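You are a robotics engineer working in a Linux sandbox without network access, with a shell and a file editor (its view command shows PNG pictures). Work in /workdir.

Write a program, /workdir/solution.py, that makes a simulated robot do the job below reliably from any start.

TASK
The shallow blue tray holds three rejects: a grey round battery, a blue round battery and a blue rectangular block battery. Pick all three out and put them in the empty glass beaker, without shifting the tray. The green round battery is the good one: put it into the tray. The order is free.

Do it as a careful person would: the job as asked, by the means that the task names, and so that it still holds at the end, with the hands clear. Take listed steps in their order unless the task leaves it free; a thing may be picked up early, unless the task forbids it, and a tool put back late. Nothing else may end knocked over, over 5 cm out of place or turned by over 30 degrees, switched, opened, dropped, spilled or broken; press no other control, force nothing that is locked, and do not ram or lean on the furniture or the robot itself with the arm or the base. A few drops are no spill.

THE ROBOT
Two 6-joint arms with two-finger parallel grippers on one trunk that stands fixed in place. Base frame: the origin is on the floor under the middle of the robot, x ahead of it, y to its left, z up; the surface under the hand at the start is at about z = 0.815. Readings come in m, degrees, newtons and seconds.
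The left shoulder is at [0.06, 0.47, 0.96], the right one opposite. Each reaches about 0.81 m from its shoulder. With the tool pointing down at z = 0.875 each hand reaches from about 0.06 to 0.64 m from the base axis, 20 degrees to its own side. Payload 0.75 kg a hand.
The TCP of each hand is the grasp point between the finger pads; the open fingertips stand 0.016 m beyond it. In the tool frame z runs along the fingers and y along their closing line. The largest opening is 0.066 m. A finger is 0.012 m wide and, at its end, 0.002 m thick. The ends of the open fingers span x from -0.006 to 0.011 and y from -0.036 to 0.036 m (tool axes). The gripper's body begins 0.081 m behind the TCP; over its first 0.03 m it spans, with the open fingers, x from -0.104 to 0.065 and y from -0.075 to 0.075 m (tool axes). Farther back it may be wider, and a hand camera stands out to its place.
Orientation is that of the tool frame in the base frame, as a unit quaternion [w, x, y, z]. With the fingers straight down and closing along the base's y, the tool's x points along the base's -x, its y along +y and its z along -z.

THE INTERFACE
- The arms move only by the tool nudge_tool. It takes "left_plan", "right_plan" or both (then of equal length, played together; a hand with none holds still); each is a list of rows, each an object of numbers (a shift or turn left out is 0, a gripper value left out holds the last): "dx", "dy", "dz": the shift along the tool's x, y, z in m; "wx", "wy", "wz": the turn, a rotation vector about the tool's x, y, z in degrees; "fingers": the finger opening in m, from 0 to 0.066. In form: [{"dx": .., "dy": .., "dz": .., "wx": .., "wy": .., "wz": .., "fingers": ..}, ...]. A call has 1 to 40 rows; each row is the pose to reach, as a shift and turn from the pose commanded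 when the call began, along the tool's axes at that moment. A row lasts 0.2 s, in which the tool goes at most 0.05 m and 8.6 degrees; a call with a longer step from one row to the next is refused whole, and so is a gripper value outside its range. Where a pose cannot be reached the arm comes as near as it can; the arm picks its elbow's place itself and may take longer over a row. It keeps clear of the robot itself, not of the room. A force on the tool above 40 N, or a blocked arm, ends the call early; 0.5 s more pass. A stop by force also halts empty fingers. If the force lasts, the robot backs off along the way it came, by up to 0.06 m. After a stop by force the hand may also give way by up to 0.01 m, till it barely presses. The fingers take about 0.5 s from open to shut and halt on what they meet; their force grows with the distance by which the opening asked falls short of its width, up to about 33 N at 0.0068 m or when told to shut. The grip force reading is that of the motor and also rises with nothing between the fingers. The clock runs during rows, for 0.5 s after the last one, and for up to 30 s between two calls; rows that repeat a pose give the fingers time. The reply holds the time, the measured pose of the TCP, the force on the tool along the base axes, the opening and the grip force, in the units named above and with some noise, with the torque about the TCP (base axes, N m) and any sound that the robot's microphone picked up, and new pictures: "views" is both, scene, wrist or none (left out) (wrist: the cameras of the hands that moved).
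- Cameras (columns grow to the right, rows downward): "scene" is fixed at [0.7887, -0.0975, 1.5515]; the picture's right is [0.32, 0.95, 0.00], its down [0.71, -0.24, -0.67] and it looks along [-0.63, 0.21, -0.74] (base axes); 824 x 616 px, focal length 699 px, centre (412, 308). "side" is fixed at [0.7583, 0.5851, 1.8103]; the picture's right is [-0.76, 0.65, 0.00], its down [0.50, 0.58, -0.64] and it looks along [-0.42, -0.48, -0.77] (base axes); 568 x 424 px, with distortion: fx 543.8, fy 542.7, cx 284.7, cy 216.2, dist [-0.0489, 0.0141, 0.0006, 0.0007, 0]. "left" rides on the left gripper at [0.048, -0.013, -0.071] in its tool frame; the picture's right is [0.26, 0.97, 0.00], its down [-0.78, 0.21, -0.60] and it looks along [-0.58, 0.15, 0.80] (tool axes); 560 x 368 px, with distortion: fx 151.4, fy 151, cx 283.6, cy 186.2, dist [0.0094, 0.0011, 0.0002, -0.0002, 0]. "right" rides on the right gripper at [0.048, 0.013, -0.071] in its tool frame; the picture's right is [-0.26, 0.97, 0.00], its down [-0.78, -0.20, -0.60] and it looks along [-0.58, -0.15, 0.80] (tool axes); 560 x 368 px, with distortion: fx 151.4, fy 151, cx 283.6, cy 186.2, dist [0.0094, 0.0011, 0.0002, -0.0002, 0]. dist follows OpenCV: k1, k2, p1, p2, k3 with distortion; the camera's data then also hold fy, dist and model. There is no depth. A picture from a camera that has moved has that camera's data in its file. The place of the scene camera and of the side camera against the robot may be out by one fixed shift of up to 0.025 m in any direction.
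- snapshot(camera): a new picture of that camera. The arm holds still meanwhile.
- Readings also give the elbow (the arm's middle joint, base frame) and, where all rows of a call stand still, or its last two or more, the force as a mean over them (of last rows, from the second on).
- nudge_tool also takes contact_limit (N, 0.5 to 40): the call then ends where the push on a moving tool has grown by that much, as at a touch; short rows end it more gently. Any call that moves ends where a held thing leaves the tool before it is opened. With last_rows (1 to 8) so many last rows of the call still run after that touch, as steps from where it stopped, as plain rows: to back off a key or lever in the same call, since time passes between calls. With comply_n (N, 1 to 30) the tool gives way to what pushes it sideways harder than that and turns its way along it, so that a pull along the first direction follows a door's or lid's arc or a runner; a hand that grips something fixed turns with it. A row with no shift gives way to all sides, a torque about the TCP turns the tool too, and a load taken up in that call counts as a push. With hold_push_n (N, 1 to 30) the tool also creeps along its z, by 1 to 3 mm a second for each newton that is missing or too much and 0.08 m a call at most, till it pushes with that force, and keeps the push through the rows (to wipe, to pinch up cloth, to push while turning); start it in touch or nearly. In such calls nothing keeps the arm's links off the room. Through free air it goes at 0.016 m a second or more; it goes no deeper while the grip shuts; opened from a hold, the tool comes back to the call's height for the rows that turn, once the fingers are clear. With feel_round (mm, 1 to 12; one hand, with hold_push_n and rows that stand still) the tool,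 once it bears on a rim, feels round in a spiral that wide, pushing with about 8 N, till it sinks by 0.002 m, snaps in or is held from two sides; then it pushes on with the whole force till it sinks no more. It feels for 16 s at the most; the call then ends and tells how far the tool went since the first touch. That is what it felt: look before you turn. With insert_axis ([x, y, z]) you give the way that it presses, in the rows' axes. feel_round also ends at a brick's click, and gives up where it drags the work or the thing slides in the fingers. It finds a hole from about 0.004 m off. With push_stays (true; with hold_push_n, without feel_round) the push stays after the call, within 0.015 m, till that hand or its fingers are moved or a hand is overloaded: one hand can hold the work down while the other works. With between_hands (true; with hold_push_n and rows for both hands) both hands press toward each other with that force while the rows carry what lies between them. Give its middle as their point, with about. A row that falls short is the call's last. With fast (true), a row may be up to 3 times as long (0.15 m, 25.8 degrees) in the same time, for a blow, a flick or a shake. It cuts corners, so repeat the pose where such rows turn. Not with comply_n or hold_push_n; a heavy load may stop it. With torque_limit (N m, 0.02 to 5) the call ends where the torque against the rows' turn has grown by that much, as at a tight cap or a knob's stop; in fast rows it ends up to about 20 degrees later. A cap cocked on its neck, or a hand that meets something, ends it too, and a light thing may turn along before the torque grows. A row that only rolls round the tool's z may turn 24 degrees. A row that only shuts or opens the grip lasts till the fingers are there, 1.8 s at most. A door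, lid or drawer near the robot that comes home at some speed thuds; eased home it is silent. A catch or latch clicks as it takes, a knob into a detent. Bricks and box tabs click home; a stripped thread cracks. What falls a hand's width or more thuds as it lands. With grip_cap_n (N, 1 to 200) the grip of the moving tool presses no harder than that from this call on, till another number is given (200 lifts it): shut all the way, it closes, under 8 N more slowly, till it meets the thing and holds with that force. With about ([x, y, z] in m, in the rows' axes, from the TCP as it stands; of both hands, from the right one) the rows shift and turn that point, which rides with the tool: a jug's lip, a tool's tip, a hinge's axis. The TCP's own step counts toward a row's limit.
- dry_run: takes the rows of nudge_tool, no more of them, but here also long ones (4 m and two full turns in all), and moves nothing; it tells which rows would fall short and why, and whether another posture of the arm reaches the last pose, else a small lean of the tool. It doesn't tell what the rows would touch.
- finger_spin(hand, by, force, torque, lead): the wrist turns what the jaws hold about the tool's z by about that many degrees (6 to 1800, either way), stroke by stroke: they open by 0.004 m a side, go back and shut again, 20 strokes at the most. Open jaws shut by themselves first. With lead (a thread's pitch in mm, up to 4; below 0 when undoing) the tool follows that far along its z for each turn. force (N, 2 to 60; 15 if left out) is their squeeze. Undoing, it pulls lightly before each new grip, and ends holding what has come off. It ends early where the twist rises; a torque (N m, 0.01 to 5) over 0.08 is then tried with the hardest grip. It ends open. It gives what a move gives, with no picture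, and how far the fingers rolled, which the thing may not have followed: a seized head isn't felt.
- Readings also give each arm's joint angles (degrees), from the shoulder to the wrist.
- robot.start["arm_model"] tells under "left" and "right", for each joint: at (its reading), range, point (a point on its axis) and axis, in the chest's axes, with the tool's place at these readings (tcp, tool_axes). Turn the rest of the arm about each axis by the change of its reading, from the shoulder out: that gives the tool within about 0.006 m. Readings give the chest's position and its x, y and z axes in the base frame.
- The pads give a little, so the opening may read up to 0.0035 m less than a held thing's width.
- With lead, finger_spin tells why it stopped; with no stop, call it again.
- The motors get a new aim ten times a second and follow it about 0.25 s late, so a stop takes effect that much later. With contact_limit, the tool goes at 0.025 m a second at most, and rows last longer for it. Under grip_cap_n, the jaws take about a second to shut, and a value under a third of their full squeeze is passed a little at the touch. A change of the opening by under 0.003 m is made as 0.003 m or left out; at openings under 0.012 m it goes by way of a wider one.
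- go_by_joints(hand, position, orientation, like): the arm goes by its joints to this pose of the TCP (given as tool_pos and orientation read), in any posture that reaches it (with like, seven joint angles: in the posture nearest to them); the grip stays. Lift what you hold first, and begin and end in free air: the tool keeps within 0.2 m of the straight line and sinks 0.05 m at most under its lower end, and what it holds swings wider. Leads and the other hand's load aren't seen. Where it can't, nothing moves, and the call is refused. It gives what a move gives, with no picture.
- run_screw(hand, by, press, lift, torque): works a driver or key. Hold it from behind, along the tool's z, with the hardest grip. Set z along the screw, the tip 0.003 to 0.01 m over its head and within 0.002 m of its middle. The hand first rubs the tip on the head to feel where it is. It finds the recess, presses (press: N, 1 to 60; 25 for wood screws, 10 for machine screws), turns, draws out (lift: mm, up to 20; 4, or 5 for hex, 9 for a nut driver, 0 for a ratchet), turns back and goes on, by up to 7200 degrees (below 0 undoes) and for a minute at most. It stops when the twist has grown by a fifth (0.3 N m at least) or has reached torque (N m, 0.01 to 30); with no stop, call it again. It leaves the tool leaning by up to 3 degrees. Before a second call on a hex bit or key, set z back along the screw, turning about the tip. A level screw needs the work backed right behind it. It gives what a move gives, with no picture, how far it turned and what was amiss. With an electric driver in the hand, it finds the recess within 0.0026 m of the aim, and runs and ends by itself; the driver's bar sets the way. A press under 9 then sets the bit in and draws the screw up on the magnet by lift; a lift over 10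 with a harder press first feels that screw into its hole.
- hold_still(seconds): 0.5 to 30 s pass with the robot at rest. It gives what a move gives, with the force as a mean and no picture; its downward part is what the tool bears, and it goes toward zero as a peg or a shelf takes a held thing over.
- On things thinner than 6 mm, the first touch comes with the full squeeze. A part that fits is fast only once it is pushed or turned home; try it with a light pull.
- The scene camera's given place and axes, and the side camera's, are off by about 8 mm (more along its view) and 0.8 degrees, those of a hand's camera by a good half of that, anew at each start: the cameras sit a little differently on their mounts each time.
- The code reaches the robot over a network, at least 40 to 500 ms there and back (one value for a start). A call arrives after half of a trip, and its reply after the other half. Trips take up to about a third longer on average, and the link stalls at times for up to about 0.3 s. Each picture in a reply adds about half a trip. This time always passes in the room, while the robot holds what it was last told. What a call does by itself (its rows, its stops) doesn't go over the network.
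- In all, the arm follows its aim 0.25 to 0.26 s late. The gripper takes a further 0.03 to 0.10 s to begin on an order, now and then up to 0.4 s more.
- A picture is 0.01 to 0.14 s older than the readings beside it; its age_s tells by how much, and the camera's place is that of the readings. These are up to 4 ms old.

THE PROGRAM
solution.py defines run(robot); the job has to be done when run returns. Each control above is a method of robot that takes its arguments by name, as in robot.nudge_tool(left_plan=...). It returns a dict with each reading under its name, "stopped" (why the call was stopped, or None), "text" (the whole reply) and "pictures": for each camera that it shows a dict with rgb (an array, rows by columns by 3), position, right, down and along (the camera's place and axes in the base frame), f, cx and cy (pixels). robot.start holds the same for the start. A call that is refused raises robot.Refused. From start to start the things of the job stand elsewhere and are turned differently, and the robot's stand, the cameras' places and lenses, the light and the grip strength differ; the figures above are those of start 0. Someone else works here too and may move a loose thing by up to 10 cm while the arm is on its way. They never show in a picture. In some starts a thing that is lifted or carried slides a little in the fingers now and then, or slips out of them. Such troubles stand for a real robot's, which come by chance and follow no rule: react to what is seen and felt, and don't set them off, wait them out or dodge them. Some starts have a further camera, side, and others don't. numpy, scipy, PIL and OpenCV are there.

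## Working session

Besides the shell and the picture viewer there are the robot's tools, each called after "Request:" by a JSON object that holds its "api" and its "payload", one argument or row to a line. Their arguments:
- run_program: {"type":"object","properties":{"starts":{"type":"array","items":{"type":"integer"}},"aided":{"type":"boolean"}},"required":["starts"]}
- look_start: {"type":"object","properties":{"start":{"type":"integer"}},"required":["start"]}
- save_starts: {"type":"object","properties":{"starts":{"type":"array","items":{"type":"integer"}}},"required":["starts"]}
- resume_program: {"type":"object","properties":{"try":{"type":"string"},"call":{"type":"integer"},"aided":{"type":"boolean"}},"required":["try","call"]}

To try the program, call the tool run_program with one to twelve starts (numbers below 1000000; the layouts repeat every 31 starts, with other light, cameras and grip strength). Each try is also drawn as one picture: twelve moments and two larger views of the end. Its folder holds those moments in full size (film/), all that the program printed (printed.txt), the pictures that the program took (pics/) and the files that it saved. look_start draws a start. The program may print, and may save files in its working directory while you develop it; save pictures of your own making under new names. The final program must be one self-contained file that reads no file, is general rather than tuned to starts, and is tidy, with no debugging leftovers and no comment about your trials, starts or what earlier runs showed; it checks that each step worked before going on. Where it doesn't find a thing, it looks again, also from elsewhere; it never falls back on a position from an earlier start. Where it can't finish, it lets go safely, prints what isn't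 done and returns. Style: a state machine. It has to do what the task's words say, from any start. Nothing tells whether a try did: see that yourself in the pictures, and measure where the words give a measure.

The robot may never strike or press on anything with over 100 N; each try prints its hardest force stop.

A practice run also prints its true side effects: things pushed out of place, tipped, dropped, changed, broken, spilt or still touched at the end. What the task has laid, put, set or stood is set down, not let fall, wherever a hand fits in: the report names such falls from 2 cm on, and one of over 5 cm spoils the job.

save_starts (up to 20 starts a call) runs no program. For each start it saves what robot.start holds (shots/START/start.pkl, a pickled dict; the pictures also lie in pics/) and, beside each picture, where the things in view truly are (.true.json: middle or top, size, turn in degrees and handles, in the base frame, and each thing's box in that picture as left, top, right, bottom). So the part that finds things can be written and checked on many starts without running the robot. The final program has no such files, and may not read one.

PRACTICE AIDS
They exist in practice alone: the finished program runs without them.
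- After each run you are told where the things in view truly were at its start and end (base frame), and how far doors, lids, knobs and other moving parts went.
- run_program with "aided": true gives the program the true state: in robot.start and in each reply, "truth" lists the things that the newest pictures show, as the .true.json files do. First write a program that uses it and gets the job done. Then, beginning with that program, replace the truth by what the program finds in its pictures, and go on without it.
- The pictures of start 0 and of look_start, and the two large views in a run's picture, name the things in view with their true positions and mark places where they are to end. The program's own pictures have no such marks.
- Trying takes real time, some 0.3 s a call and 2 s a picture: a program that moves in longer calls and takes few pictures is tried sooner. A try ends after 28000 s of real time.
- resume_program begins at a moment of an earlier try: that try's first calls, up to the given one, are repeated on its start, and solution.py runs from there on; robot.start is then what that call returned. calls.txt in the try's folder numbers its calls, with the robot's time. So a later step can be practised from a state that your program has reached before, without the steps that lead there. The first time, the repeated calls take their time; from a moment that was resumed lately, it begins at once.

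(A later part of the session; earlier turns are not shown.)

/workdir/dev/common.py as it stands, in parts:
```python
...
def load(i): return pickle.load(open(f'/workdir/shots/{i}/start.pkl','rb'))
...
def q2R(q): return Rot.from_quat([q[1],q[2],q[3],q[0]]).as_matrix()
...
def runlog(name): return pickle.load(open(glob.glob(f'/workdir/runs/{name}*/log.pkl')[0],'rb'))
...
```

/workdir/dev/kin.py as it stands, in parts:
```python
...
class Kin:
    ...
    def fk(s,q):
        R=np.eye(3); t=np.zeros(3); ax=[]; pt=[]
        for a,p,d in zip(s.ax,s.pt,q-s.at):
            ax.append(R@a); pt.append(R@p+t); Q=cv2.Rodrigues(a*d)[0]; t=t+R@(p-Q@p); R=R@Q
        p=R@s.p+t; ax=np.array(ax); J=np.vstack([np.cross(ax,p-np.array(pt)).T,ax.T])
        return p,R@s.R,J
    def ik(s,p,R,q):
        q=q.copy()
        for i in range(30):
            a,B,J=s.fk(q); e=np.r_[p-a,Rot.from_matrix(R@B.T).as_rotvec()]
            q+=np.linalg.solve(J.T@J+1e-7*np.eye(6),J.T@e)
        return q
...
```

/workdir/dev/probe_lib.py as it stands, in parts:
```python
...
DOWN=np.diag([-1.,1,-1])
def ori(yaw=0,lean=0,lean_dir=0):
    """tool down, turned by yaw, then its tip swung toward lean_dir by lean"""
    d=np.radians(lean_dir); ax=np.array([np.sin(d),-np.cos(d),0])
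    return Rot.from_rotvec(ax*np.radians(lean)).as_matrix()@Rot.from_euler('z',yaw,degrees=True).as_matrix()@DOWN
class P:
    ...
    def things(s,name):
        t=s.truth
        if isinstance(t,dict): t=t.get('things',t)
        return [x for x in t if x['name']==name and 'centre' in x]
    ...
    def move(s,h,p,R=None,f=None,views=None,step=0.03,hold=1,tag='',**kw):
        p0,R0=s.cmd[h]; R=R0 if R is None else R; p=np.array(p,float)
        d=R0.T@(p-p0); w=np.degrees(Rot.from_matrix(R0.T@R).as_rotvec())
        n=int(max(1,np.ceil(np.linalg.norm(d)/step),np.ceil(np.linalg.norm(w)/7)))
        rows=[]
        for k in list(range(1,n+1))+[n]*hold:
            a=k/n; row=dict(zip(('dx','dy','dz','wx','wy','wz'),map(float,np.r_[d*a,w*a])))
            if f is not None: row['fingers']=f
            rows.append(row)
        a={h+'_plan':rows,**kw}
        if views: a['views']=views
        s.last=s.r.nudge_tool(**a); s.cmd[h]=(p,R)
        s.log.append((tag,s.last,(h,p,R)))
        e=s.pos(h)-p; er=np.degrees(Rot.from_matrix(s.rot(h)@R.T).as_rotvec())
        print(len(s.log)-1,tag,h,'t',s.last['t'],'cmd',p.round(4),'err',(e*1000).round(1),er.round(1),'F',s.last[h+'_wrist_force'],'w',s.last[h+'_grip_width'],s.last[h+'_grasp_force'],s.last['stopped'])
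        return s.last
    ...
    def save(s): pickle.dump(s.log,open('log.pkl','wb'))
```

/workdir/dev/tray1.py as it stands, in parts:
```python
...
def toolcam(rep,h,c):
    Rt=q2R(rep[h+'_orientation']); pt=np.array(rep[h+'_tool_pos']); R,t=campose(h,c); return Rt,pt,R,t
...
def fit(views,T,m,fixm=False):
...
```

```bash
cd /workdir
cat > dev/p5.py <<'E'
def run(robot):
    s=P(robot); rng=np.random.default_rng(1)
    tr=np.array(s.things('battery tray')[0]['centre'])
    try:
        for h,sg in (('left',1),('right',-1)):
            p=np.array([0.3,0.38*sg,1.08])
            s.last=robot.go_by_joints(hand=h,position=list(map(float,p)),orientation=[0.,0.,1.,0.]); s.cmd[h]=(p,DOWN); s.log.append(('gbj',s.last,(h,p,DOWN)))
        for h,sg in (('left',1),('right',-1)):
            n=0
            while n<12:
                p=np.r_[rng.uniform(0.3,0.58),tr[1]+rng.uniform(-0.12,0.12),rng.uniform(0.955,1.0)]
                R=ori(rng.uniform(-70,70),rng.uniform(0,40),-45*sg+rng.uniform(-70,70))
                if np.linalg.norm(p-0.2*R[:,2]-[0.06,0.47*sg,0.96])>0.585: continue
                v=R.T@(tr-p)-[0.048,0,-0.071]
                if not(-8<np.degrees(np.arctan2(-v[0],v[2]))<12 and abs(v[1]/v[2])<0.6): continue
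                n+=1
                s.move(h,p,R,views='wrist',hold=4,tag='view',f=0.066)
                if n%3==0:
                    for k in range(3):
                        s.move(h,p+rng.uniform(-.02,.02,3)+[0,0,0.01],R,hold=3,step=0.01,views='wrist' if k==2 else None,tag='view' if k==2 else 'small')
            s.move(h,[0.3,0.38*sg,1.08],DOWN)
    finally:
        s.save()
E
sed -i 's/^        print(len(s.log)-1/        if s.last["stopped"] or getattr(s,"loud",0): print(len(s.log)-1/' dev/probe_lib.py
cat dev/probe_lib.py dev/p5.py > solution.py
```

```text
(no output)
```

Request:
{"api": "run_program", "payload": {
  "starts": [10,16,23,25,28],
  "aided": true
}}

```text
start 10: the program ran to its end; ended at 139 s after 52 calls; force stops 0; side effects: beaker was pushed out of place; picture: runs/007_start10/film.png
truly, at the start (base frame, m): block battery middle [0.499, -0.013, 0.843], turned 0.0 degrees; lab beaker middle [0.365, -0.009, 0.862], turned 97.0 degrees; rechargeable battery middle [0.49, -0.084, 0.826], turned 0.0 degrees; rechargeable battery middle [0.49, -0.052, 0.826], turned 0.0 degrees; rechargeable battery middle [0.332, -0.089, 0.822], turned 60.0 degrees; battery tray top [0.49, -0.05, 0.818], turned -90.0 degrees; battery tray middle [0.49, -0.05, 0.824], turned -90.0 degrees; tester spring contact middle [0.571, 0.057, 0.841], slid to -0.0 (shut 0.0, open 0.004); cross screwdriver middle [0.55, -0.28, 0.83], turned -84.0 degrees; battery tester middle [0.62, 0.05, 0.829], turned -98.0 degrees; test key middle [0.642, 0.047, 0.844], slid to -0.0 (shut 0.0, open 0.002)
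truly, at the end (base frame, m): block battery middle [0.499, -0.013, 0.843], turned 0.0 degrees; lab beaker middle [0.412, -0.018, 0.862], turned 29.0 degrees; rechargeable battery middle [0.49, -0.082, 0.826], turned 0.0 degrees; rechargeable battery middle [0.49, -0.05, 0.826], turned 0.0 degrees; rechargeable battery middle [0.332, -0.089, 0.822], turned 60.0 degrees; battery tray top [0.49, -0.05, 0.818], turned -90.0 degrees; kitchen scale tare button middle [0.564, 0.365, 0.834], slid to -0.0 (shut 0.0, open 0.002); cross screwdriver middle [0.55, -0.28, 0.83], turned -84.0 degrees; plywood offcut middle [0.57, 0.31, 0.818], turned -40.0 degrees; spray bottle trigger middle [0.64, -0.573, 1.04], turned to -0.0 degrees (shut 0.0, open 20.0); spray bottle middle [0.627, -0.539, 0.95], turned 110.0 degrees; kitchen scale middle [0.65, 0.42, 0.824], turned -90.0 degrees
truly, parts that move: tester spring contact slides from 0 (shut) to 4 (open) mm: -0 at the start, -0 to -0 on the way, -0 at the end; test key slides from 0 (shut) to 2 (open) mm: -0 at the start, -0 to -0 on the way, -0 at the end; kitchen scale tare button slides from 0 (shut) to 2 (open) mm: -0 at the start, -0 to -0 on the way, -0 at the end; right spring contact slides from 0 (shut) to 4 (open) mm: -0 at the start, -0 to -0 on the way, -0 at the end; left spring contact slides from 0 (shut) to 4 (open) mm: -0 at the start, -0 to -0 on the way, -0 at the end; charger switch turns from -12 (shut) to 12 (open) degrees: -12 at the start, -12 to -12 on the way, -12 at the end; spray bottle trigger turns from 0 (shut) to 20 (open) degrees: -0 at the start, -0 to -0 on the way, -0 at the end

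start 16: the program ran to its end; ended at 139 s after 52 calls; force stops 0; side effects: none; picture: runs/007_start16/film.png
truly, at the start (base frame, m): block battery middle [0.499, 0.137, 0.843], turned 0.0 degrees; lab beaker middle [0.287, 0.137, 0.862], turned 175.0 degrees; rechargeable battery middle [0.49, 0.066, 0.826], turned 0.0 degrees; rechargeable battery middle [0.49, 0.098, 0.826], turned 0.0 degrees; rechargeable battery middle [0.339, -0.1, 0.822], turned -75.0 degrees; battery tray top [0.49, 0.1, 0.818], turned -90.0 degrees; battery tray middle [0.49, 0.1, 0.824], turned -90.0 degrees; tester spring contact middle [0.571, 0.207, 0.841], slid to -0.0 (shut 0.0, open 0.004); cross screwdriver middle [0.55, -0.13, 0.83], turned -84.0 degrees; battery tester middle [0.62, 0.2, 0.829], turned -98.0 degrees; test key middle [0.642, 0.197, 0.844], slid to -0.0 (shut 0.0, open 0.002)
truly, at the end (base frame, m): block battery middle [0.499, 0.137, 0.843], turned 0.0 degrees; lab beaker middle [0.289, 0.135, 0.862], turned 174.0 degrees; rechargeable battery middle [0.49, 0.066, 0.826], turned 0.0 degrees; rechargeable battery middle [0.49, 0.098, 0.826], turned 0.0 degrees; rechargeable battery middle [0.339, -0.1, 0.822], turned -75.0 degrees; battery tray top [0.49, 0.1, 0.818], turned -90.0 degrees; spray bottle trigger middle [0.64, -0.423, 1.04], turned to -0.0 degrees (shut 0.0, open 20.0); spray bottle middle [0.627, -0.389, 0.95], turned 110.0 degrees; plywood offcut middle [0.57, 0.46, 0.818], turned -40.0 degrees; kitchen scale tare button middle [0.564, 0.515, 0.834], slid to -0.0 (shut 0.0, open 0.002); tester spring contact middle [0.571, 0.207, 0.841], slid to -0.0 (shut 0.0, open 0.004); music kit middle [0.359, -0.684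, 0.827], turned -90.0 degrees; battery tray middle [0.49, 0.1, 0.824], turned -90.0 degrees; left spring contact middle [0.661, 0.368, 0.841], slid to -0.0 (shut 0.0, open 0.004); right spring contact middle [0.661, 0.332, 0.841], slid to -0.0 (shut 0.0, open 0.004); cross screwdriver middle [0.55, -0.13, 0.83], turned -84.0 degrees
truly, parts that move: tester spring contact slides from 0 (shut) to 4 (open) mm: -0 at the start, -0 to -0 on the way, -0 at the end; test key slides from 0 (shut) to 2 (open) mm: -0 at the start, -0 to -0 on the way, -0 at the end; kitchen scale tare button slides from 0 (shut) to 2 (open) mm: -0 at the start, -0 to -0 on the way, -0 at the end; charger switch turns from -12 (shut) to 12 (open) degrees: -12 at the start, -12 to -12 on the way, -12 at the end; right spring contact slides from 0 (shut) to 4 (open) mm: -0 at the start, -0 to -0 on the way, -0 at the end; left spring contact slides from 0 (shut) to 4 (open) mm: -0 at the start, -0 to -0 on the way, -0 at the end; spray bottle trigger turns from 0 (shut) to 20 (open) degrees: -0 at the start, -0 to -0 on the way, -0 at the end

start 23: the program ran to its end; ended at 141 s after 52 calls; force stops 0; side effects: none; picture: runs/007_start23/film.png
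truly, at the start (base frame, m): block battery middle [0.499, 0.087, 0.843], turned 0.0 degrees; lab beaker middle [0.32, 0.042, 0.862], turned 154.0 degrees; rechargeable battery middle [0.49, 0.016, 0.826], turned 0.0 degrees; rechargeable battery middle [0.49, 0.048, 0.826], turned 0.0 degrees; rechargeable battery middle [0.384, -0.136, 0.822], turned 174.0 degrees; battery tray top [0.49, 0.05, 0.818], turned -90.0 degrees; battery tray middle [0.49, 0.05, 0.824], turned -90.0 degrees; bead cup middle [0.61, 0.82, 0.858], turned -90.0 degrees; cross screwdriver middle [0.55, -0.18, 0.83], turned -84.0 degrees; index card middle [0.37, 1.02, 0.816], turned -90.0 degrees; kitchen scale tare button middle [0.564, 0.465, 0.834], slid to -0.0 (shut 0.0, open 0.002)
truly, at the end (base frame, m): block battery middle [0.499, 0.087, 0.843], turned 0.0 degrees; lab beaker middle [0.32, 0.042, 0.862], turned 154.0 degrees; rechargeable battery middle [0.49, 0.016, 0.826], turned 0.0 degrees; rechargeable battery middle [0.49, 0.048, 0.826], turned 0.0 degrees; rechargeable battery middle [0.384, -0.136, 0.822], turned 174.0 degrees; battery tray top [0.49, 0.05, 0.818], turned -90.0 degrees; spray bottle trigger middle [0.64, -0.473, 1.04], turned to -0.0 degrees (shut 0.0, open 20.0); spray bottle middle [0.627, -0.439, 0.95], turned 110.0 degrees; kitchen scale tare button middle [0.564, 0.465, 0.834], slid to -0.0 (shut 0.0, open 0.002); plywood offcut middle [0.57, 0.41, 0.818], turned -40.0 degrees; cross screwdriver middle [0.55, -0.18, 0.83], turned -84.0 degrees; tester spring contact middle [0.571, 0.157, 0.841], slid to -0.0 (shut 0.0, open 0.004); left spring contact middle [0.661, 0.318, 0.841], slid to -0.0 (shut 0.0, open 0.004); music kit middle [0.359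, -0.734, 0.827], turned -90.0 degrees; right spring contact middle [0.661, 0.282, 0.841], slid to -0.0 (shut 0.0, open 0.004)
truly, parts that move: kitchen scale tare button slides from 0 (shut) to 2 (open) mm: -0 at the start, -0 to -0 on the way, -0 at the end; tester spring contact slides from 0 (shut) to 4 (open) mm: -0 at the start, -0 to -0 on the way, -0 at the end; left spring contact slides from 0 (shut) to 4 (open) mm: -0 at the start, -0 to -0 on the way, -0 at the end; right spring contact slides from 0 (shut) to 4 (open) mm: -0 at the start, -0 to -0 on the way, -0 at the end; test key slides from 0 (shut) to 2 (open) mm: -0 at the start, -0 to -0 on the way, -0 at the end; charger switch turns from -12 (shut) to 12 (open) degrees: -12 at the start, -12 to -12 on the way, -12 at the end; spray bottle trigger turns from 0 (shut) to 20 (open) degrees: -0 at the start, -0 to -0 on the way, -0 at the end

start 25: the program ran to its end; ended at 133 s after 52 calls; force stops 0; side effects: none; picture: runs/007_start25/film.png
truly, at the start (base frame, m): block battery middle [0.549, 0.137, 0.843], turned 0.0 degrees; lab beaker middle [0.342, 0.03, 0.862], turned -116.0 degrees; rechargeable battery middle [0.54, 0.066, 0.826], turned 0.0 degrees; rechargeable battery middle [0.54, 0.098, 0.826], turned 0.0 degrees; rechargeable battery middle [0.542, -0.037, 0.822], turned -77.0 degrees; battery tray top [0.54, 0.1, 0.818], turned -90.0 degrees; battery tray middle [0.54, 0.1, 0.824], turned -90.0 degrees; cross screwdriver middle [0.6, -0.13, 0.83], turned -84.0 degrees; tester spring contact middle [0.621, 0.207, 0.841], slid to -0.0 (shut 0.0, open 0.004)
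truly, at the end (base frame, m): block battery middle [0.549, 0.137, 0.843], turned 0.0 degrees; lab beaker middle [0.342, 0.03, 0.862], turned -116.0 degrees; rechargeable battery middle [0.54, 0.066, 0.826], turned 0.0 degrees; rechargeable battery middle [0.54, 0.098, 0.826], turned 0.0 degrees; rechargeable battery middle [0.542, -0.037, 0.822], turned -77.0 degrees; battery tray top [0.54, 0.1, 0.818], turned -90.0 degrees; spray bottle trigger middle [0.69, -0.423, 1.04], turned to -0.0 degrees (shut 0.0, open 20.0); music kit middle [0.409, -0.684, 0.827], turned -90.0 degrees; spray bottle middle [0.677, -0.389, 0.95], turned 110.0 degrees; plywood offcut middle [0.62, 0.46, 0.818], turned -40.0 degrees; kitchen scale tare button middle [0.614, 0.515, 0.834], slid to -0.0 (shut 0.0, open 0.002); tester spring contact middle [0.621, 0.207, 0.841], slid to -0.0 (shut 0.0, open 0.004); battery tray middle [0.54, 0.1, 0.824], turned -90.0 degrees
truly, parts that move: tester spring contact slides from 0 (shut) to 4 (open) mm: -0 at the start, -0 to -0 on the way, -0 at the end; kitchen scale tare button slides from 0 (shut) to 2 (open) mm: -0 at the start, -0 to -0 on the way, -0 at the end; test key slides from 0 (shut) to 2 (open) mm: -0 at the start, -0 to -0 on the way, -0 at the end; right spring contact slides from 0 (shut) to 4 (open) mm: -0 at the start, -0 to -0 on the way, -0 at the end; left spring contact slides from 0 (shut) to 4 (open) mm: -0 at the start, -0 to -0 on the way, -0 at the end; charger switch turns from -12 (shut) to 12 (open) degrees: -12 at the start, -12 to -12 on the way, -12 at the end; spray bottle trigger turns from 0 (shut) to 20 (open) degrees: -0 at the start, -0 to -0 on the way, -0 at the end

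start 28: the program ran to its end; ended at 132 s after 52 calls; force stops 0; side effects: none; picture: runs/007_start28/film.png
truly, at the start (base frame, m): block battery middle [0.549, 0.037, 0.843], turned 0.0 degrees; lab beaker middle [0.379, 0.029, 0.862], turned 125.0 degrees; rechargeable battery middle [0.54, -0.034, 0.826], turned 0.0 degrees; rechargeable battery middle [0.54, -0.002, 0.826], turned 0.0 degrees; rechargeable battery middle [0.416, -0.055, 0.822], turned -169.0 degrees; battery tray top [0.54, 0.0, 0.818], turned -90.0 degrees; battery tray middle [0.54, 0.0, 0.824], turned -90.0 degrees; cross screwdriver middle [0.6, -0.23, 0.83], turned -84.0 degrees; tester spring contact middle [0.621, 0.107, 0.841], slid to -0.0 (shut 0.0, open 0.004)
truly, at the end (base frame, m): block battery middle [0.549, 0.037, 0.843], turned 0.0 degrees; lab beaker middle [0.379, 0.029, 0.862], turned 125.0 degrees; rechargeable battery middle [0.54, -0.034, 0.826], turned 0.0 degrees; rechargeable battery middle [0.54, -0.002, 0.826], turned 0.0 degrees; rechargeable battery middle [0.416, -0.055, 0.822], turned -169.0 degrees; battery tray top [0.54, 0.0, 0.818], turned -90.0 degrees; kitchen scale tare button middle [0.614, 0.415, 0.834], slid to -0.0 (shut 0.0, open 0.002); plywood offcut middle [0.62, 0.36, 0.818], turned -40.0 degrees; cross screwdriver middle [0.6, -0.23, 0.83], turned -84.0 degrees; spray bottle trigger middle [0.69, -0.523, 1.04], turned to -0.0 degrees (shut 0.0, open 20.0); spray bottle middle [0.677, -0.489, 0.95], turned 110.0 degrees
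truly, parts that move: tester spring contact slides from 0 (shut) to 4 (open) mm: -0 at the start, -0 to -0 on the way, -0 at the end; kitchen scale tare button slides from 0 (shut) to 2 (open) mm: -0 at the start, -0 to -0 on the way, -0 at the end; test key slides from 0 (shut) to 2 (open) mm: -0 at the start, -0 to -0 on the way, -0 at the end; right spring contact slides from 0 (shut) to 4 (open) mm: -0 at the start, -0 to -0 on the way, -0 at the end; left spring contact slides from 0 (shut) to 4 (open) mm: -0 at the start, -0 to -0 on the way, -0 at the end; charger switch turns from -12 (shut) to 12 (open) degrees: -12 at the start, -12 to -12 on the way, -12 at the end; spray bottle trigger turns from 0 (shut) to 20 (open) degrees: -0 at the start, -0 to -0 on the way, -0 at the end
```

```bash
cd /workdir/dev; cat > fric.py <<'E'
from kin import *
np.set_printoptions(suppress=True,linewidth=200,precision=2,floatmode='fixed',sign=' ')
D=[]
for st in (10,16,23,25,28):
  L=runlog(f'007_start{st}')
  for h in('left','right'):
    k=Kin(L[0][1],h); q0=k.at; rows=[]
    for i,(tag,r,c) in enumerate(L):
        if not c or c[0]!=h: continue
        q=np.radians(r[h+'_joint angles'])[k.k]; p=np.array(r[h+'_tool_pos']); qm=k.ik(p,q2R(r[h+'_orientation']),q); qc=k.ik(c[1],c[2],q)
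        if tag=='gbj' and st==10: print('gbj',(p-c[1])*1000,np.degrees(qc-qm))
        rows.append(np.r_[np.degrees(qm-q0),np.degrees(qc-qm),np.degrees(qm)]); q0=qm
    rows=np.array(rows)[1:]
    print(st,h[0],' | '.join('%5.2f(%.2f) %5.2f(%.2f)'%(np.median(rows[rows[:,j]>1,6+j]),np.std(rows[rows[:,j]>1,6+j]),np.median(rows[rows[:,j]<-1,6+j]),np.std(rows[rows[:,j]<-1,6+j])) for j in range(6)))
    D.append(rows)
pickle.dump(D,open('fric.pkl','wb'))
print(D[2][:14,:12])
E
python3 fric.py
cat > err.py <<'E'
from kin import *
import tray1, fing3
np.set_printoptions(suppress=True,linewidth=200,precision=1,floatmode='fixed',sign=' ')
fm,C=pickle.load(open('fing.pkl','rb')); out=[]
for st in (10,16,23,25,28):
  L=runlog(f'007_start{st}'); T=np.array([t for t in L[0][1]['truth'] if t['name']=='battery tray' and 'centre' in t][0]['centre']); T[2]=.815
  for hi,h in enumerate(('left','right')):
    k=Kin(L[0][1],h); c=C[2*st+hi]; R=[r for tag,r,cc in L if tag=='view' and cc[0]==h]
    views=[(r['pictures'][h],tray1.toolcam(r,h,c)) for r in R]
    m,E,rr=tray1.fit(views,T,np.array([.0425,.065,.0078,.0175,.0014,.0115]),True)
    ok=np.array([len(r)>70 and np.median(abs(r))<0.3 for r in rr]); Q=np.array([np.radians(r[h+'_joint angles'])[k.k] for r in R])
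    E=E[ok]; Q=Q[ok]; J=np.array([k.fk(q)[2] for q in Q]); S=np.array([1000]*3+[57.3]*3); W=np.array([1/.001]*3+[1/.005]*3)
    dq=np.linalg.lstsq((J*W[:,None]).reshape(-1,6),(E*W).ravel(),rcond=None)[0]; res=E-J@dq
    A=np.concatenate([J,np.tile(np.eye(6)[:,:3],(len(J),1,1))],2); d2=np.linalg.lstsq((A*W[:,None]).reshape(-1,9),(E*W).ravel(),rcond=None)[0]; res2=E-A@d2
    print(st,h[0],ok.sum(),'mean',E.mean(0)*S,'sd',E.std(0)*S,'dq',np.degrees(dq),'res',res.std(0)*S,'\n          +t',np.degrees(d2[:6]),d2[6:]*1000,res2.std(0)*S)
    out.append((st,h,Q,E,J))
pickle.dump(out,open('err.pkl','wb'))
E
python3 err.py
```

```text
gbj [ 1.80 -1.50 -5.70] [-0.24 -1.27  0.00  0.09 -0.11 -0.35]
10 l  0.06(0.06) -0.17(0.12) | -0.47(0.44) -2.60(0.56) | -0.03(0.36) -0.64(0.52) |  0.21(0.15) -0.07(0.27) |  0.05(0.23) -0.28(0.24) |  0.14(0.09) -0.13(0.16)
gbj [ 1.90  2.50 -5.80] [-0.44 -1.35  0.06  0.09 -0.08 -0.20]
10 r  0.17(0.08) -0.10(0.12) | -0.17(0.23) -2.22(0.85) |  0.04(0.41) -0.89(0.40) |  0.08(0.25) -0.32(0.22) |  0.31(0.31) -0.15(0.28) |  0.26(0.24) -0.10(0.29)
16 l  0.11(0.07) -0.18(0.18) | -0.37(0.33) -1.78(0.95) | -0.39(0.58) -0.74(0.56) |  0.10(0.20) -0.23(0.14) |  0.06(0.29)  0.02(0.38) |  0.14(0.30) -0.30(0.21)
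16 r  0.11(0.05) -0.22(0.10) | -0.23(0.29) -2.59(0.66) | -0.26(0.35) -0.58(0.52) |  0.18(0.26) -0.23(0.16) |  0.07(0.23) -0.08(0.26) |  0.06(0.21) -0.19(0.17)
23 l  0.09(0.07) -0.14(0.07) | -0.39(0.56) -2.51(0.76) | -0.13(0.17) -0.73(0.32) |  0.09(0.10) -0.02(0.14) |  0.19(0.22) -0.25(0.24) |  0.15(0.12) -0.25(0.14)
23 r  0.10(0.07) -0.11(0.09) | -0.19(0.12) -2.69(0.32) | -0.10(0.24) -1.04(0.30) |  0.18(0.08) -0.16(0.19) |  0.39(0.28) -0.17(0.30) |  0.25(0.18) -0.34(0.07)
25 l  0.17(0.08) -0.12(0.05) | -0.27(0.15) -2.56(0.54) |  0.01(0.19) -0.87(0.21) |  0.04(0.15)  0.00(0.32) |  0.25(0.23) -0.29(0.21) |  0.24(0.24) -0.25(0.17)
25 r  0.16(0.08) -0.19(0.06) | -0.32(0.19) -2.50(0.41) | -0.04(0.24) -1.14(0.30) |  0.22(0.21) -0.09(0.18) |  0.29(0.08) -0.32(0.23) |  0.24(0.15) -0.27(0.15)
28 l  0.17(0.12) -0.08(0.15) | -0.26(0.18) -2.42(0.30) | -0.33(0.46) -0.98(0.38) |  0.05(0.20) -0.27(0.09) |  0.46(0.42)  0.05(0.21) |  0.14(0.19) -0.31(0.20)
28 r  0.21(0.16) -0.14(0.20) | -0.44(0.31) -2.64(0.72) |  0.16(0.47) -0.52(0.56) |  0.12(0.28) -0.34(0.28) |  0.04(0.31) -0.26(0.38) |  0.11(0.37) -0.09(0.30)
[[ 11.15  32.95 -14.40   5.75 -30.07  72.07   0.04  -0.16  -1.19  -0.10   0.09   0.17]
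 [ 18.61  25.53 -46.29 -18.94  16.85 -39.93   0.18  -1.11   0.40  -0.27  -0.58  -0.00]
 [-29.83 -11.65  24.61  42.11 -10.00 -74.55  -0.18   0.12  -1.71   0.34   0.87   0.06]
 [  0.88   4.20 -11.48  -0.96   6.00   4.37   0.24   0.09  -1.68   0.06   0.65   0.50]
 [  0.07  -4.01  13.50   0.87  -6.52  -3.50  -0.01  -2.47  -0.27   0.42  -0.06  -0.32]
 [  0.04   2.89  -8.46  -0.39   3.32   1.88  -0.12  -0.37  -0.73   0.18   0.10  -0.26]
 [ 20.60  -4.28   8.42 -46.27  -9.95 118.23   0.20  -0.44  -0.51  -0.42   0.02   0.48]
 [  7.96 -15.07  27.64  -9.48 -16.90 -21.23   0.12  -2.29   0.26  -0.48  -0.50  -0.03]
 [-10.97  24.57 -47.65  28.75  18.27 -21.28  -0.11  -0.73  -0.09   0.01  -0.30  -0.18]
 [  0.60   0.15  -4.17  -0.28   4.66   0.73   0.17  -1.20  -0.66  -0.20   0.08   0.16]
 [ -1.39  -4.32  10.89   0.58  -5.52  -1.57  -0.18  -2.27  -0.86   0.16   0.35  -0.30]
 [  0.35   1.22  -2.21   0.05  -0.30   0.28   0.24   0.04  -1.79  -0.29   0.23   0.26]
 [-14.30  -1.01   7.83  25.53   4.47 -67.74  -0.18  -1.00  -0.72   0.21   0.00  -0.43]
 [ 24.39  -5.40  13.10 -58.01  -4.02 114.71   0.04  -0.32  -0.87  -0.15   0.16  -0.16]]
10 l 15 mean [-3.4 -2.9  2.6 -3.5  0.8  2.2] sd [ 5.9  1.9  3.7  0.5  1.8  0.6] dq [-0.2 -1.7  2.8  2.0 -3.4  2.2] res [ 5.2  2.4  3.4  0.7  1.5  0.5] 
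          +t [-1.6 -2.6  3.0  2.3 -2.9  0.8] [ -9.2 -10.4  -7.2] [ 4.7  2.7  3.5  0.6  1.5  0.3]
10 r 16 mean [-0.2  0.4  0.6 -0.8  0.5 -0.8] sd [ 2.8  3.5  1.6  0.7  1.3  0.4] dq [ 0.4  0.6 -1.2 -0.8  1.6  1.4] res [ 3.4  3.1  1.5  0.7  0.9  0.4] 
          +t [ 1.7  0.9 -0.6 -1.2  0.9  2.8] [ 9.5 -9.1  6.2] [ 2.6  2.5  1.7  0.8  0.9  0.4]
16 l 16 mean [ 0.2 -4.9 -1.1  1.0 -0.7  2.2] sd [ 2.1  6.9  1.3  1.5  1.2  0.6] dq [ 1.1  0.5 -0.7 -2.3 -0.1  3.8] res [ 1.9  7.3  1.5  1.0  0.6  0.4] 
          +t [ 0.8 -0.5  0.4 -2.2 -0.1  3.5] [ 1.7 -5.0 -3.0] [ 2.0  7.2  1.4  1.0  0.6  0.3]
16 r 12 mean [-16.8  -5.1  -4.0   1.3  -2.7  -3.0] sd [ 20.7   5.1   6.1   2.8   6.1   1.5] dq [ 1.8 -4.4  8.9 -3.3 -5.7  6.4] res [ 21.5   5.3   5.6   3.3   5.5   2.5] 
          +t [-1.7 -5.3  4.1 -2.0 -1.1  2.1] [-30.8  17.0 -35.1] [ 20.5   5.5   4.6   3.0   5.9   1.7]
23 l 16 mean [-1.1 -8.1  2.0  0.6 -2.4 -1.8] sd [ 4.5  3.7  1.6  1.1  0.5  0.6] dq [ 1.2 -0.4  0.6 -1.6 -1.9 -0.9] res [ 3.4  3.2  1.4  1.0  0.6  0.4] 
          +t [ 0.7 -0.1  1.0 -1.4 -2.5 -1.5] [-3.2 -3.7  6.1] [ 3.0  3.3  1.4  1.0  0.6  0.4]
23 r 16 mean [-3.1  6.8  2.8  0.8 -1.5 -0.1] sd [ 5.4  2.4  2.7  0.8  1.7  0.6] dq [ 1.0 -0.5  0.6 -1.1 -1.7  1.3] res [ 6.1  2.2  2.4  0.7  1.6  0.4] 
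          +t [-0.0 -1.4  0.9 -0.8 -1.1  0.3] [-5.2  8.0 -7.2] [ 5.6  2.4  2.6  0.7  1.6  0.5]
25 l 16 mean [ 0.9 -5.9  2.1  0.3 -1.3  1.2] sd [ 8.1  2.9  4.7  1.5  2.0  1.1] dq [ 1.1  0.1 -0.4 -2.2 -0.7  3.1] res [ 8.2  2.8  3.3  0.8  1.9  0.6] 
          +t [ 1.8 -0.0  0.2 -2.4 -1.0  3.8] [ 4.6  3.7  1.9] [ 8.2  2.6  3.3  0.7  2.0  0.6]
25 r 16 mean [ 1.7 -0.0 -0.9 -2.0 -0.8 -0.5] sd [ 11.3   4.6   6.3   0.9   1.9   0.7] dq [ 0.5  0.8 -1.2 -2.3  1.6  0.8] res [ 10.6   4.6   5.2   0.8   2.2   0.8] 
          +t [-0.1 -8.5  8.5 -2.0  1.2  0.3] [ 15.1  32.2 -32.8] [ 8.9  3.4  5.9  0.8  2.1  0.7]
28 l 10 mean [-4.0 -5.7  1.5 -0.6 -1.1  0.3] sd [ 4.1  2.0  1.5  0.6  0.6  0.5] dq [ 0.9 -0.8  1.3 -0.7 -1.8  1.5] res [ 3.7  1.8  2.0  0.5  0.6  0.2] 
          +t [ 1.0  1.0  0.7 -0.7 -2.8  1.8] [-3.6  4.7 12.5] [ 3.1  1.9  1.7  0.5  0.6  0.3]
28 r 16 mean [-1.4  3.3  1.5 -0.2 -0.8  2.2] sd [ 3.4  3.5  2.4  1.7  0.6  0.5] dq [ 0.2 -0.2  0.2  0.4 -0.5 -2.4] res [ 3.1  3.4  2.2  1.5  0.7  0.4] 
          +t [-0.2 -0.4  0.9  0.6 -0.9 -2.8] [-1.3  4.0  2.0] [ 2.8  3.4  2.1  1.5  0.8  0.4]
```

```bash
cd /workdir; ls; ls dev runs; cat dev/common.py; cat dev/probe_lib.py
```

```text
dev
out
pics
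runs
shots
solution.py
start0
dev:
common.py
err.pkl
err.py
fing.pkl
fing.py
fing2.py
fing3.py
fric.pkl
fric.py
kin.py
kin2.py
p1.py
p2.py
p3.py
p4.py
p5.py
probe_lib.py
shape.py
summ.py
summ2.py
tray1.py

runs:
003_start0
004_start0
005_start16
006_start16
007_start10
007_start16
007_start23
007_start25
007_start28
import pickle, json, glob, sys, numpy as np, cv2
from scipy.spatial.transform import Rotation as Rot
def load(i): return pickle.load(open(f'/workdir/shots/{i}/start.pkl','rb'))
def truth(i,c): return json.load(open(f'/workdir/shots/{i}/pics/000_{c}.true.json'))['things']
def q2R(q): return Rot.from_quat([q[1],q[2],q[3],q[0]]).as_matrix()
def camR(p): 
    R=np.array([p['right'],p['down'],p['along']],float).T
    u,_,vt=np.linalg.svd(R); return u@vt
def K(p): return np.array([[p['f'],0,p['cx']],[0,p.get('fy',p['f']),p['cy']],[0,0,1.]])
def proj(p,X,R=None,t=None):
    R=camR(p) if R is None else R; t=np.array(p['position']) if t is None else t
    Xc=(np.asarray(X,float).reshape(-1,3)-t)@R
    return cv2.projectPoints(Xc,np.zeros(3),np.zeros(3),K(p),np.array(p.get('dist',np.zeros(5)),float))[0].reshape(-1,2)
def runlog(name): return pickle.load(open(glob.glob(f'/workdir/runs/{name}*/log.pkl')[0],'rb'))
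def sheet(ims,n,path,s=1.0):
    ims=[cv2.resize(i,None,fx=s,fy=s,interpolation=cv2.INTER_CUBIC if s>1 else cv2.INTER_AREA) if s!=1 else i for i in ims]
    H=max(i.shape[0] for i in ims); W=max(i.shape[1] for i in ims)
    ims=[cv2.copyMakeBorder(i,0,H-i.shape[0],0,W-i.shape[1],cv2.BORDER_CONSTANT) for i in ims]
    while len(ims)%n: ims.append(ims[0]*0)
    cv2.imwrite(path,np.vstack([np.hstack(ims[k:k+n]) for k in range(0,len(ims),n)]))
def bgr(p,label=None):
    im=p['rgb'][:,:,::-1].copy()
    if label is not None: cv2.putText(im,str(label),(5,20),0,0.6,(0,255,255),2)
    return im
import pickle, numpy as np
from scipy.spatial.transform import Rotation as Rot
def q2R(q): return Rot.from_quat([q[1],q[2],q[3],q[0]]).as_matrix()
DOWN=np.diag([-1.,1,-1])
def ori(yaw=0,lean=0,lean_dir=0):
    """tool down, turned by yaw, then its tip swung toward lean_dir by lean"""
    d=np.radians(lean_dir); ax=np.array([np.sin(d),-np.cos(d),0])
    return Rot.from_rotvec(ax*np.radians(lean)).as_matrix()@Rot.from_euler('z',yaw,degrees=True).as_matrix()@DOWN
class P:
    def __init__(s,robot):
        s.r=robot; s.last=robot.start; s.log=[('start',robot.start,None)]
        s.cmd={h:(np.array(robot.start[h+'_tool_pos']),q2R(robot.start[h+'_orientation'])) for h in('left','right')}
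        s.truth=robot.start.get('truth')
    def things(s,name):
        t=s.truth
        if isinstance(t,dict): t=t.get('things',t)
        return [x for x in t if x['name']==name and 'centre' in x]
    def pos(s,h): return np.array(s.last[h+'_tool_pos'])
    def rot(s,h): return q2R(s.last[h+'_orientation'])
    def move(s,h,p,R=None,f=None,views=None,step=0.03,hold=1,tag='',**kw):
        p0,R0=s.cmd[h]; R=R0 if R is None else R; p=np.array(p,float)
        d=R0.T@(p-p0); w=np.degrees(Rot.from_matrix(R0.T@R).as_rotvec())
        n=int(max(1,np.ceil(np.linalg.norm(d)/step),np.ceil(np.linalg.norm(w)/7)))
        rows=[]
        for k in list(range(1,n+1))+[n]*hold:
            a=k/n; row=dict(zip(('dx','dy','dz','wx','wy','wz'),map(float,np.r_[d*a,w*a])))
            if f is not None: row['fingers']=f
            rows.append(row)
        a={h+'_plan':rows,**kw}
        if views: a['views']=views
        s.last=s.r.nudge_tool(**a); s.cmd[h]=(p,R)
        s.log.append((tag,s.last,(h,p,R)))
        e=s.pos(h)-p; er=np.degrees(Rot.from_matrix(s.rot(h)@R.T).as_rotvec())
        if s.last["stopped"] or getattr(s,"loud",0): print(len(s.log)-1,tag,h,'t',s.last['t'],'cmd',p.round(4),'err',(e*1000).round(1),er.round(1),'F',s.last[h+'_wrist_force'],'w',s.last[h+'_grip_width'],s.last[h+'_grasp_force'],s.last['stopped'])
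        return s.last
    def settle(s,h,p,R,n=2,**kw):
        s.move(h,p,R,f=kw.get('f'))
        for i in range(n):
            pc,Rc=s.cmd[h]
            s.move(h,pc+np.array(p)-s.pos(h),R@s.rot(h).T@Rc,**(kw if i==n-1 else {}))
    def snap(s,c,tag=''):
        s.last=s.r.snapshot(camera=c); s.log.append((tag,s.last,None)); return s.last
    def save(s): pickle.dump(s.log,open('log.pkl','wb'))
```

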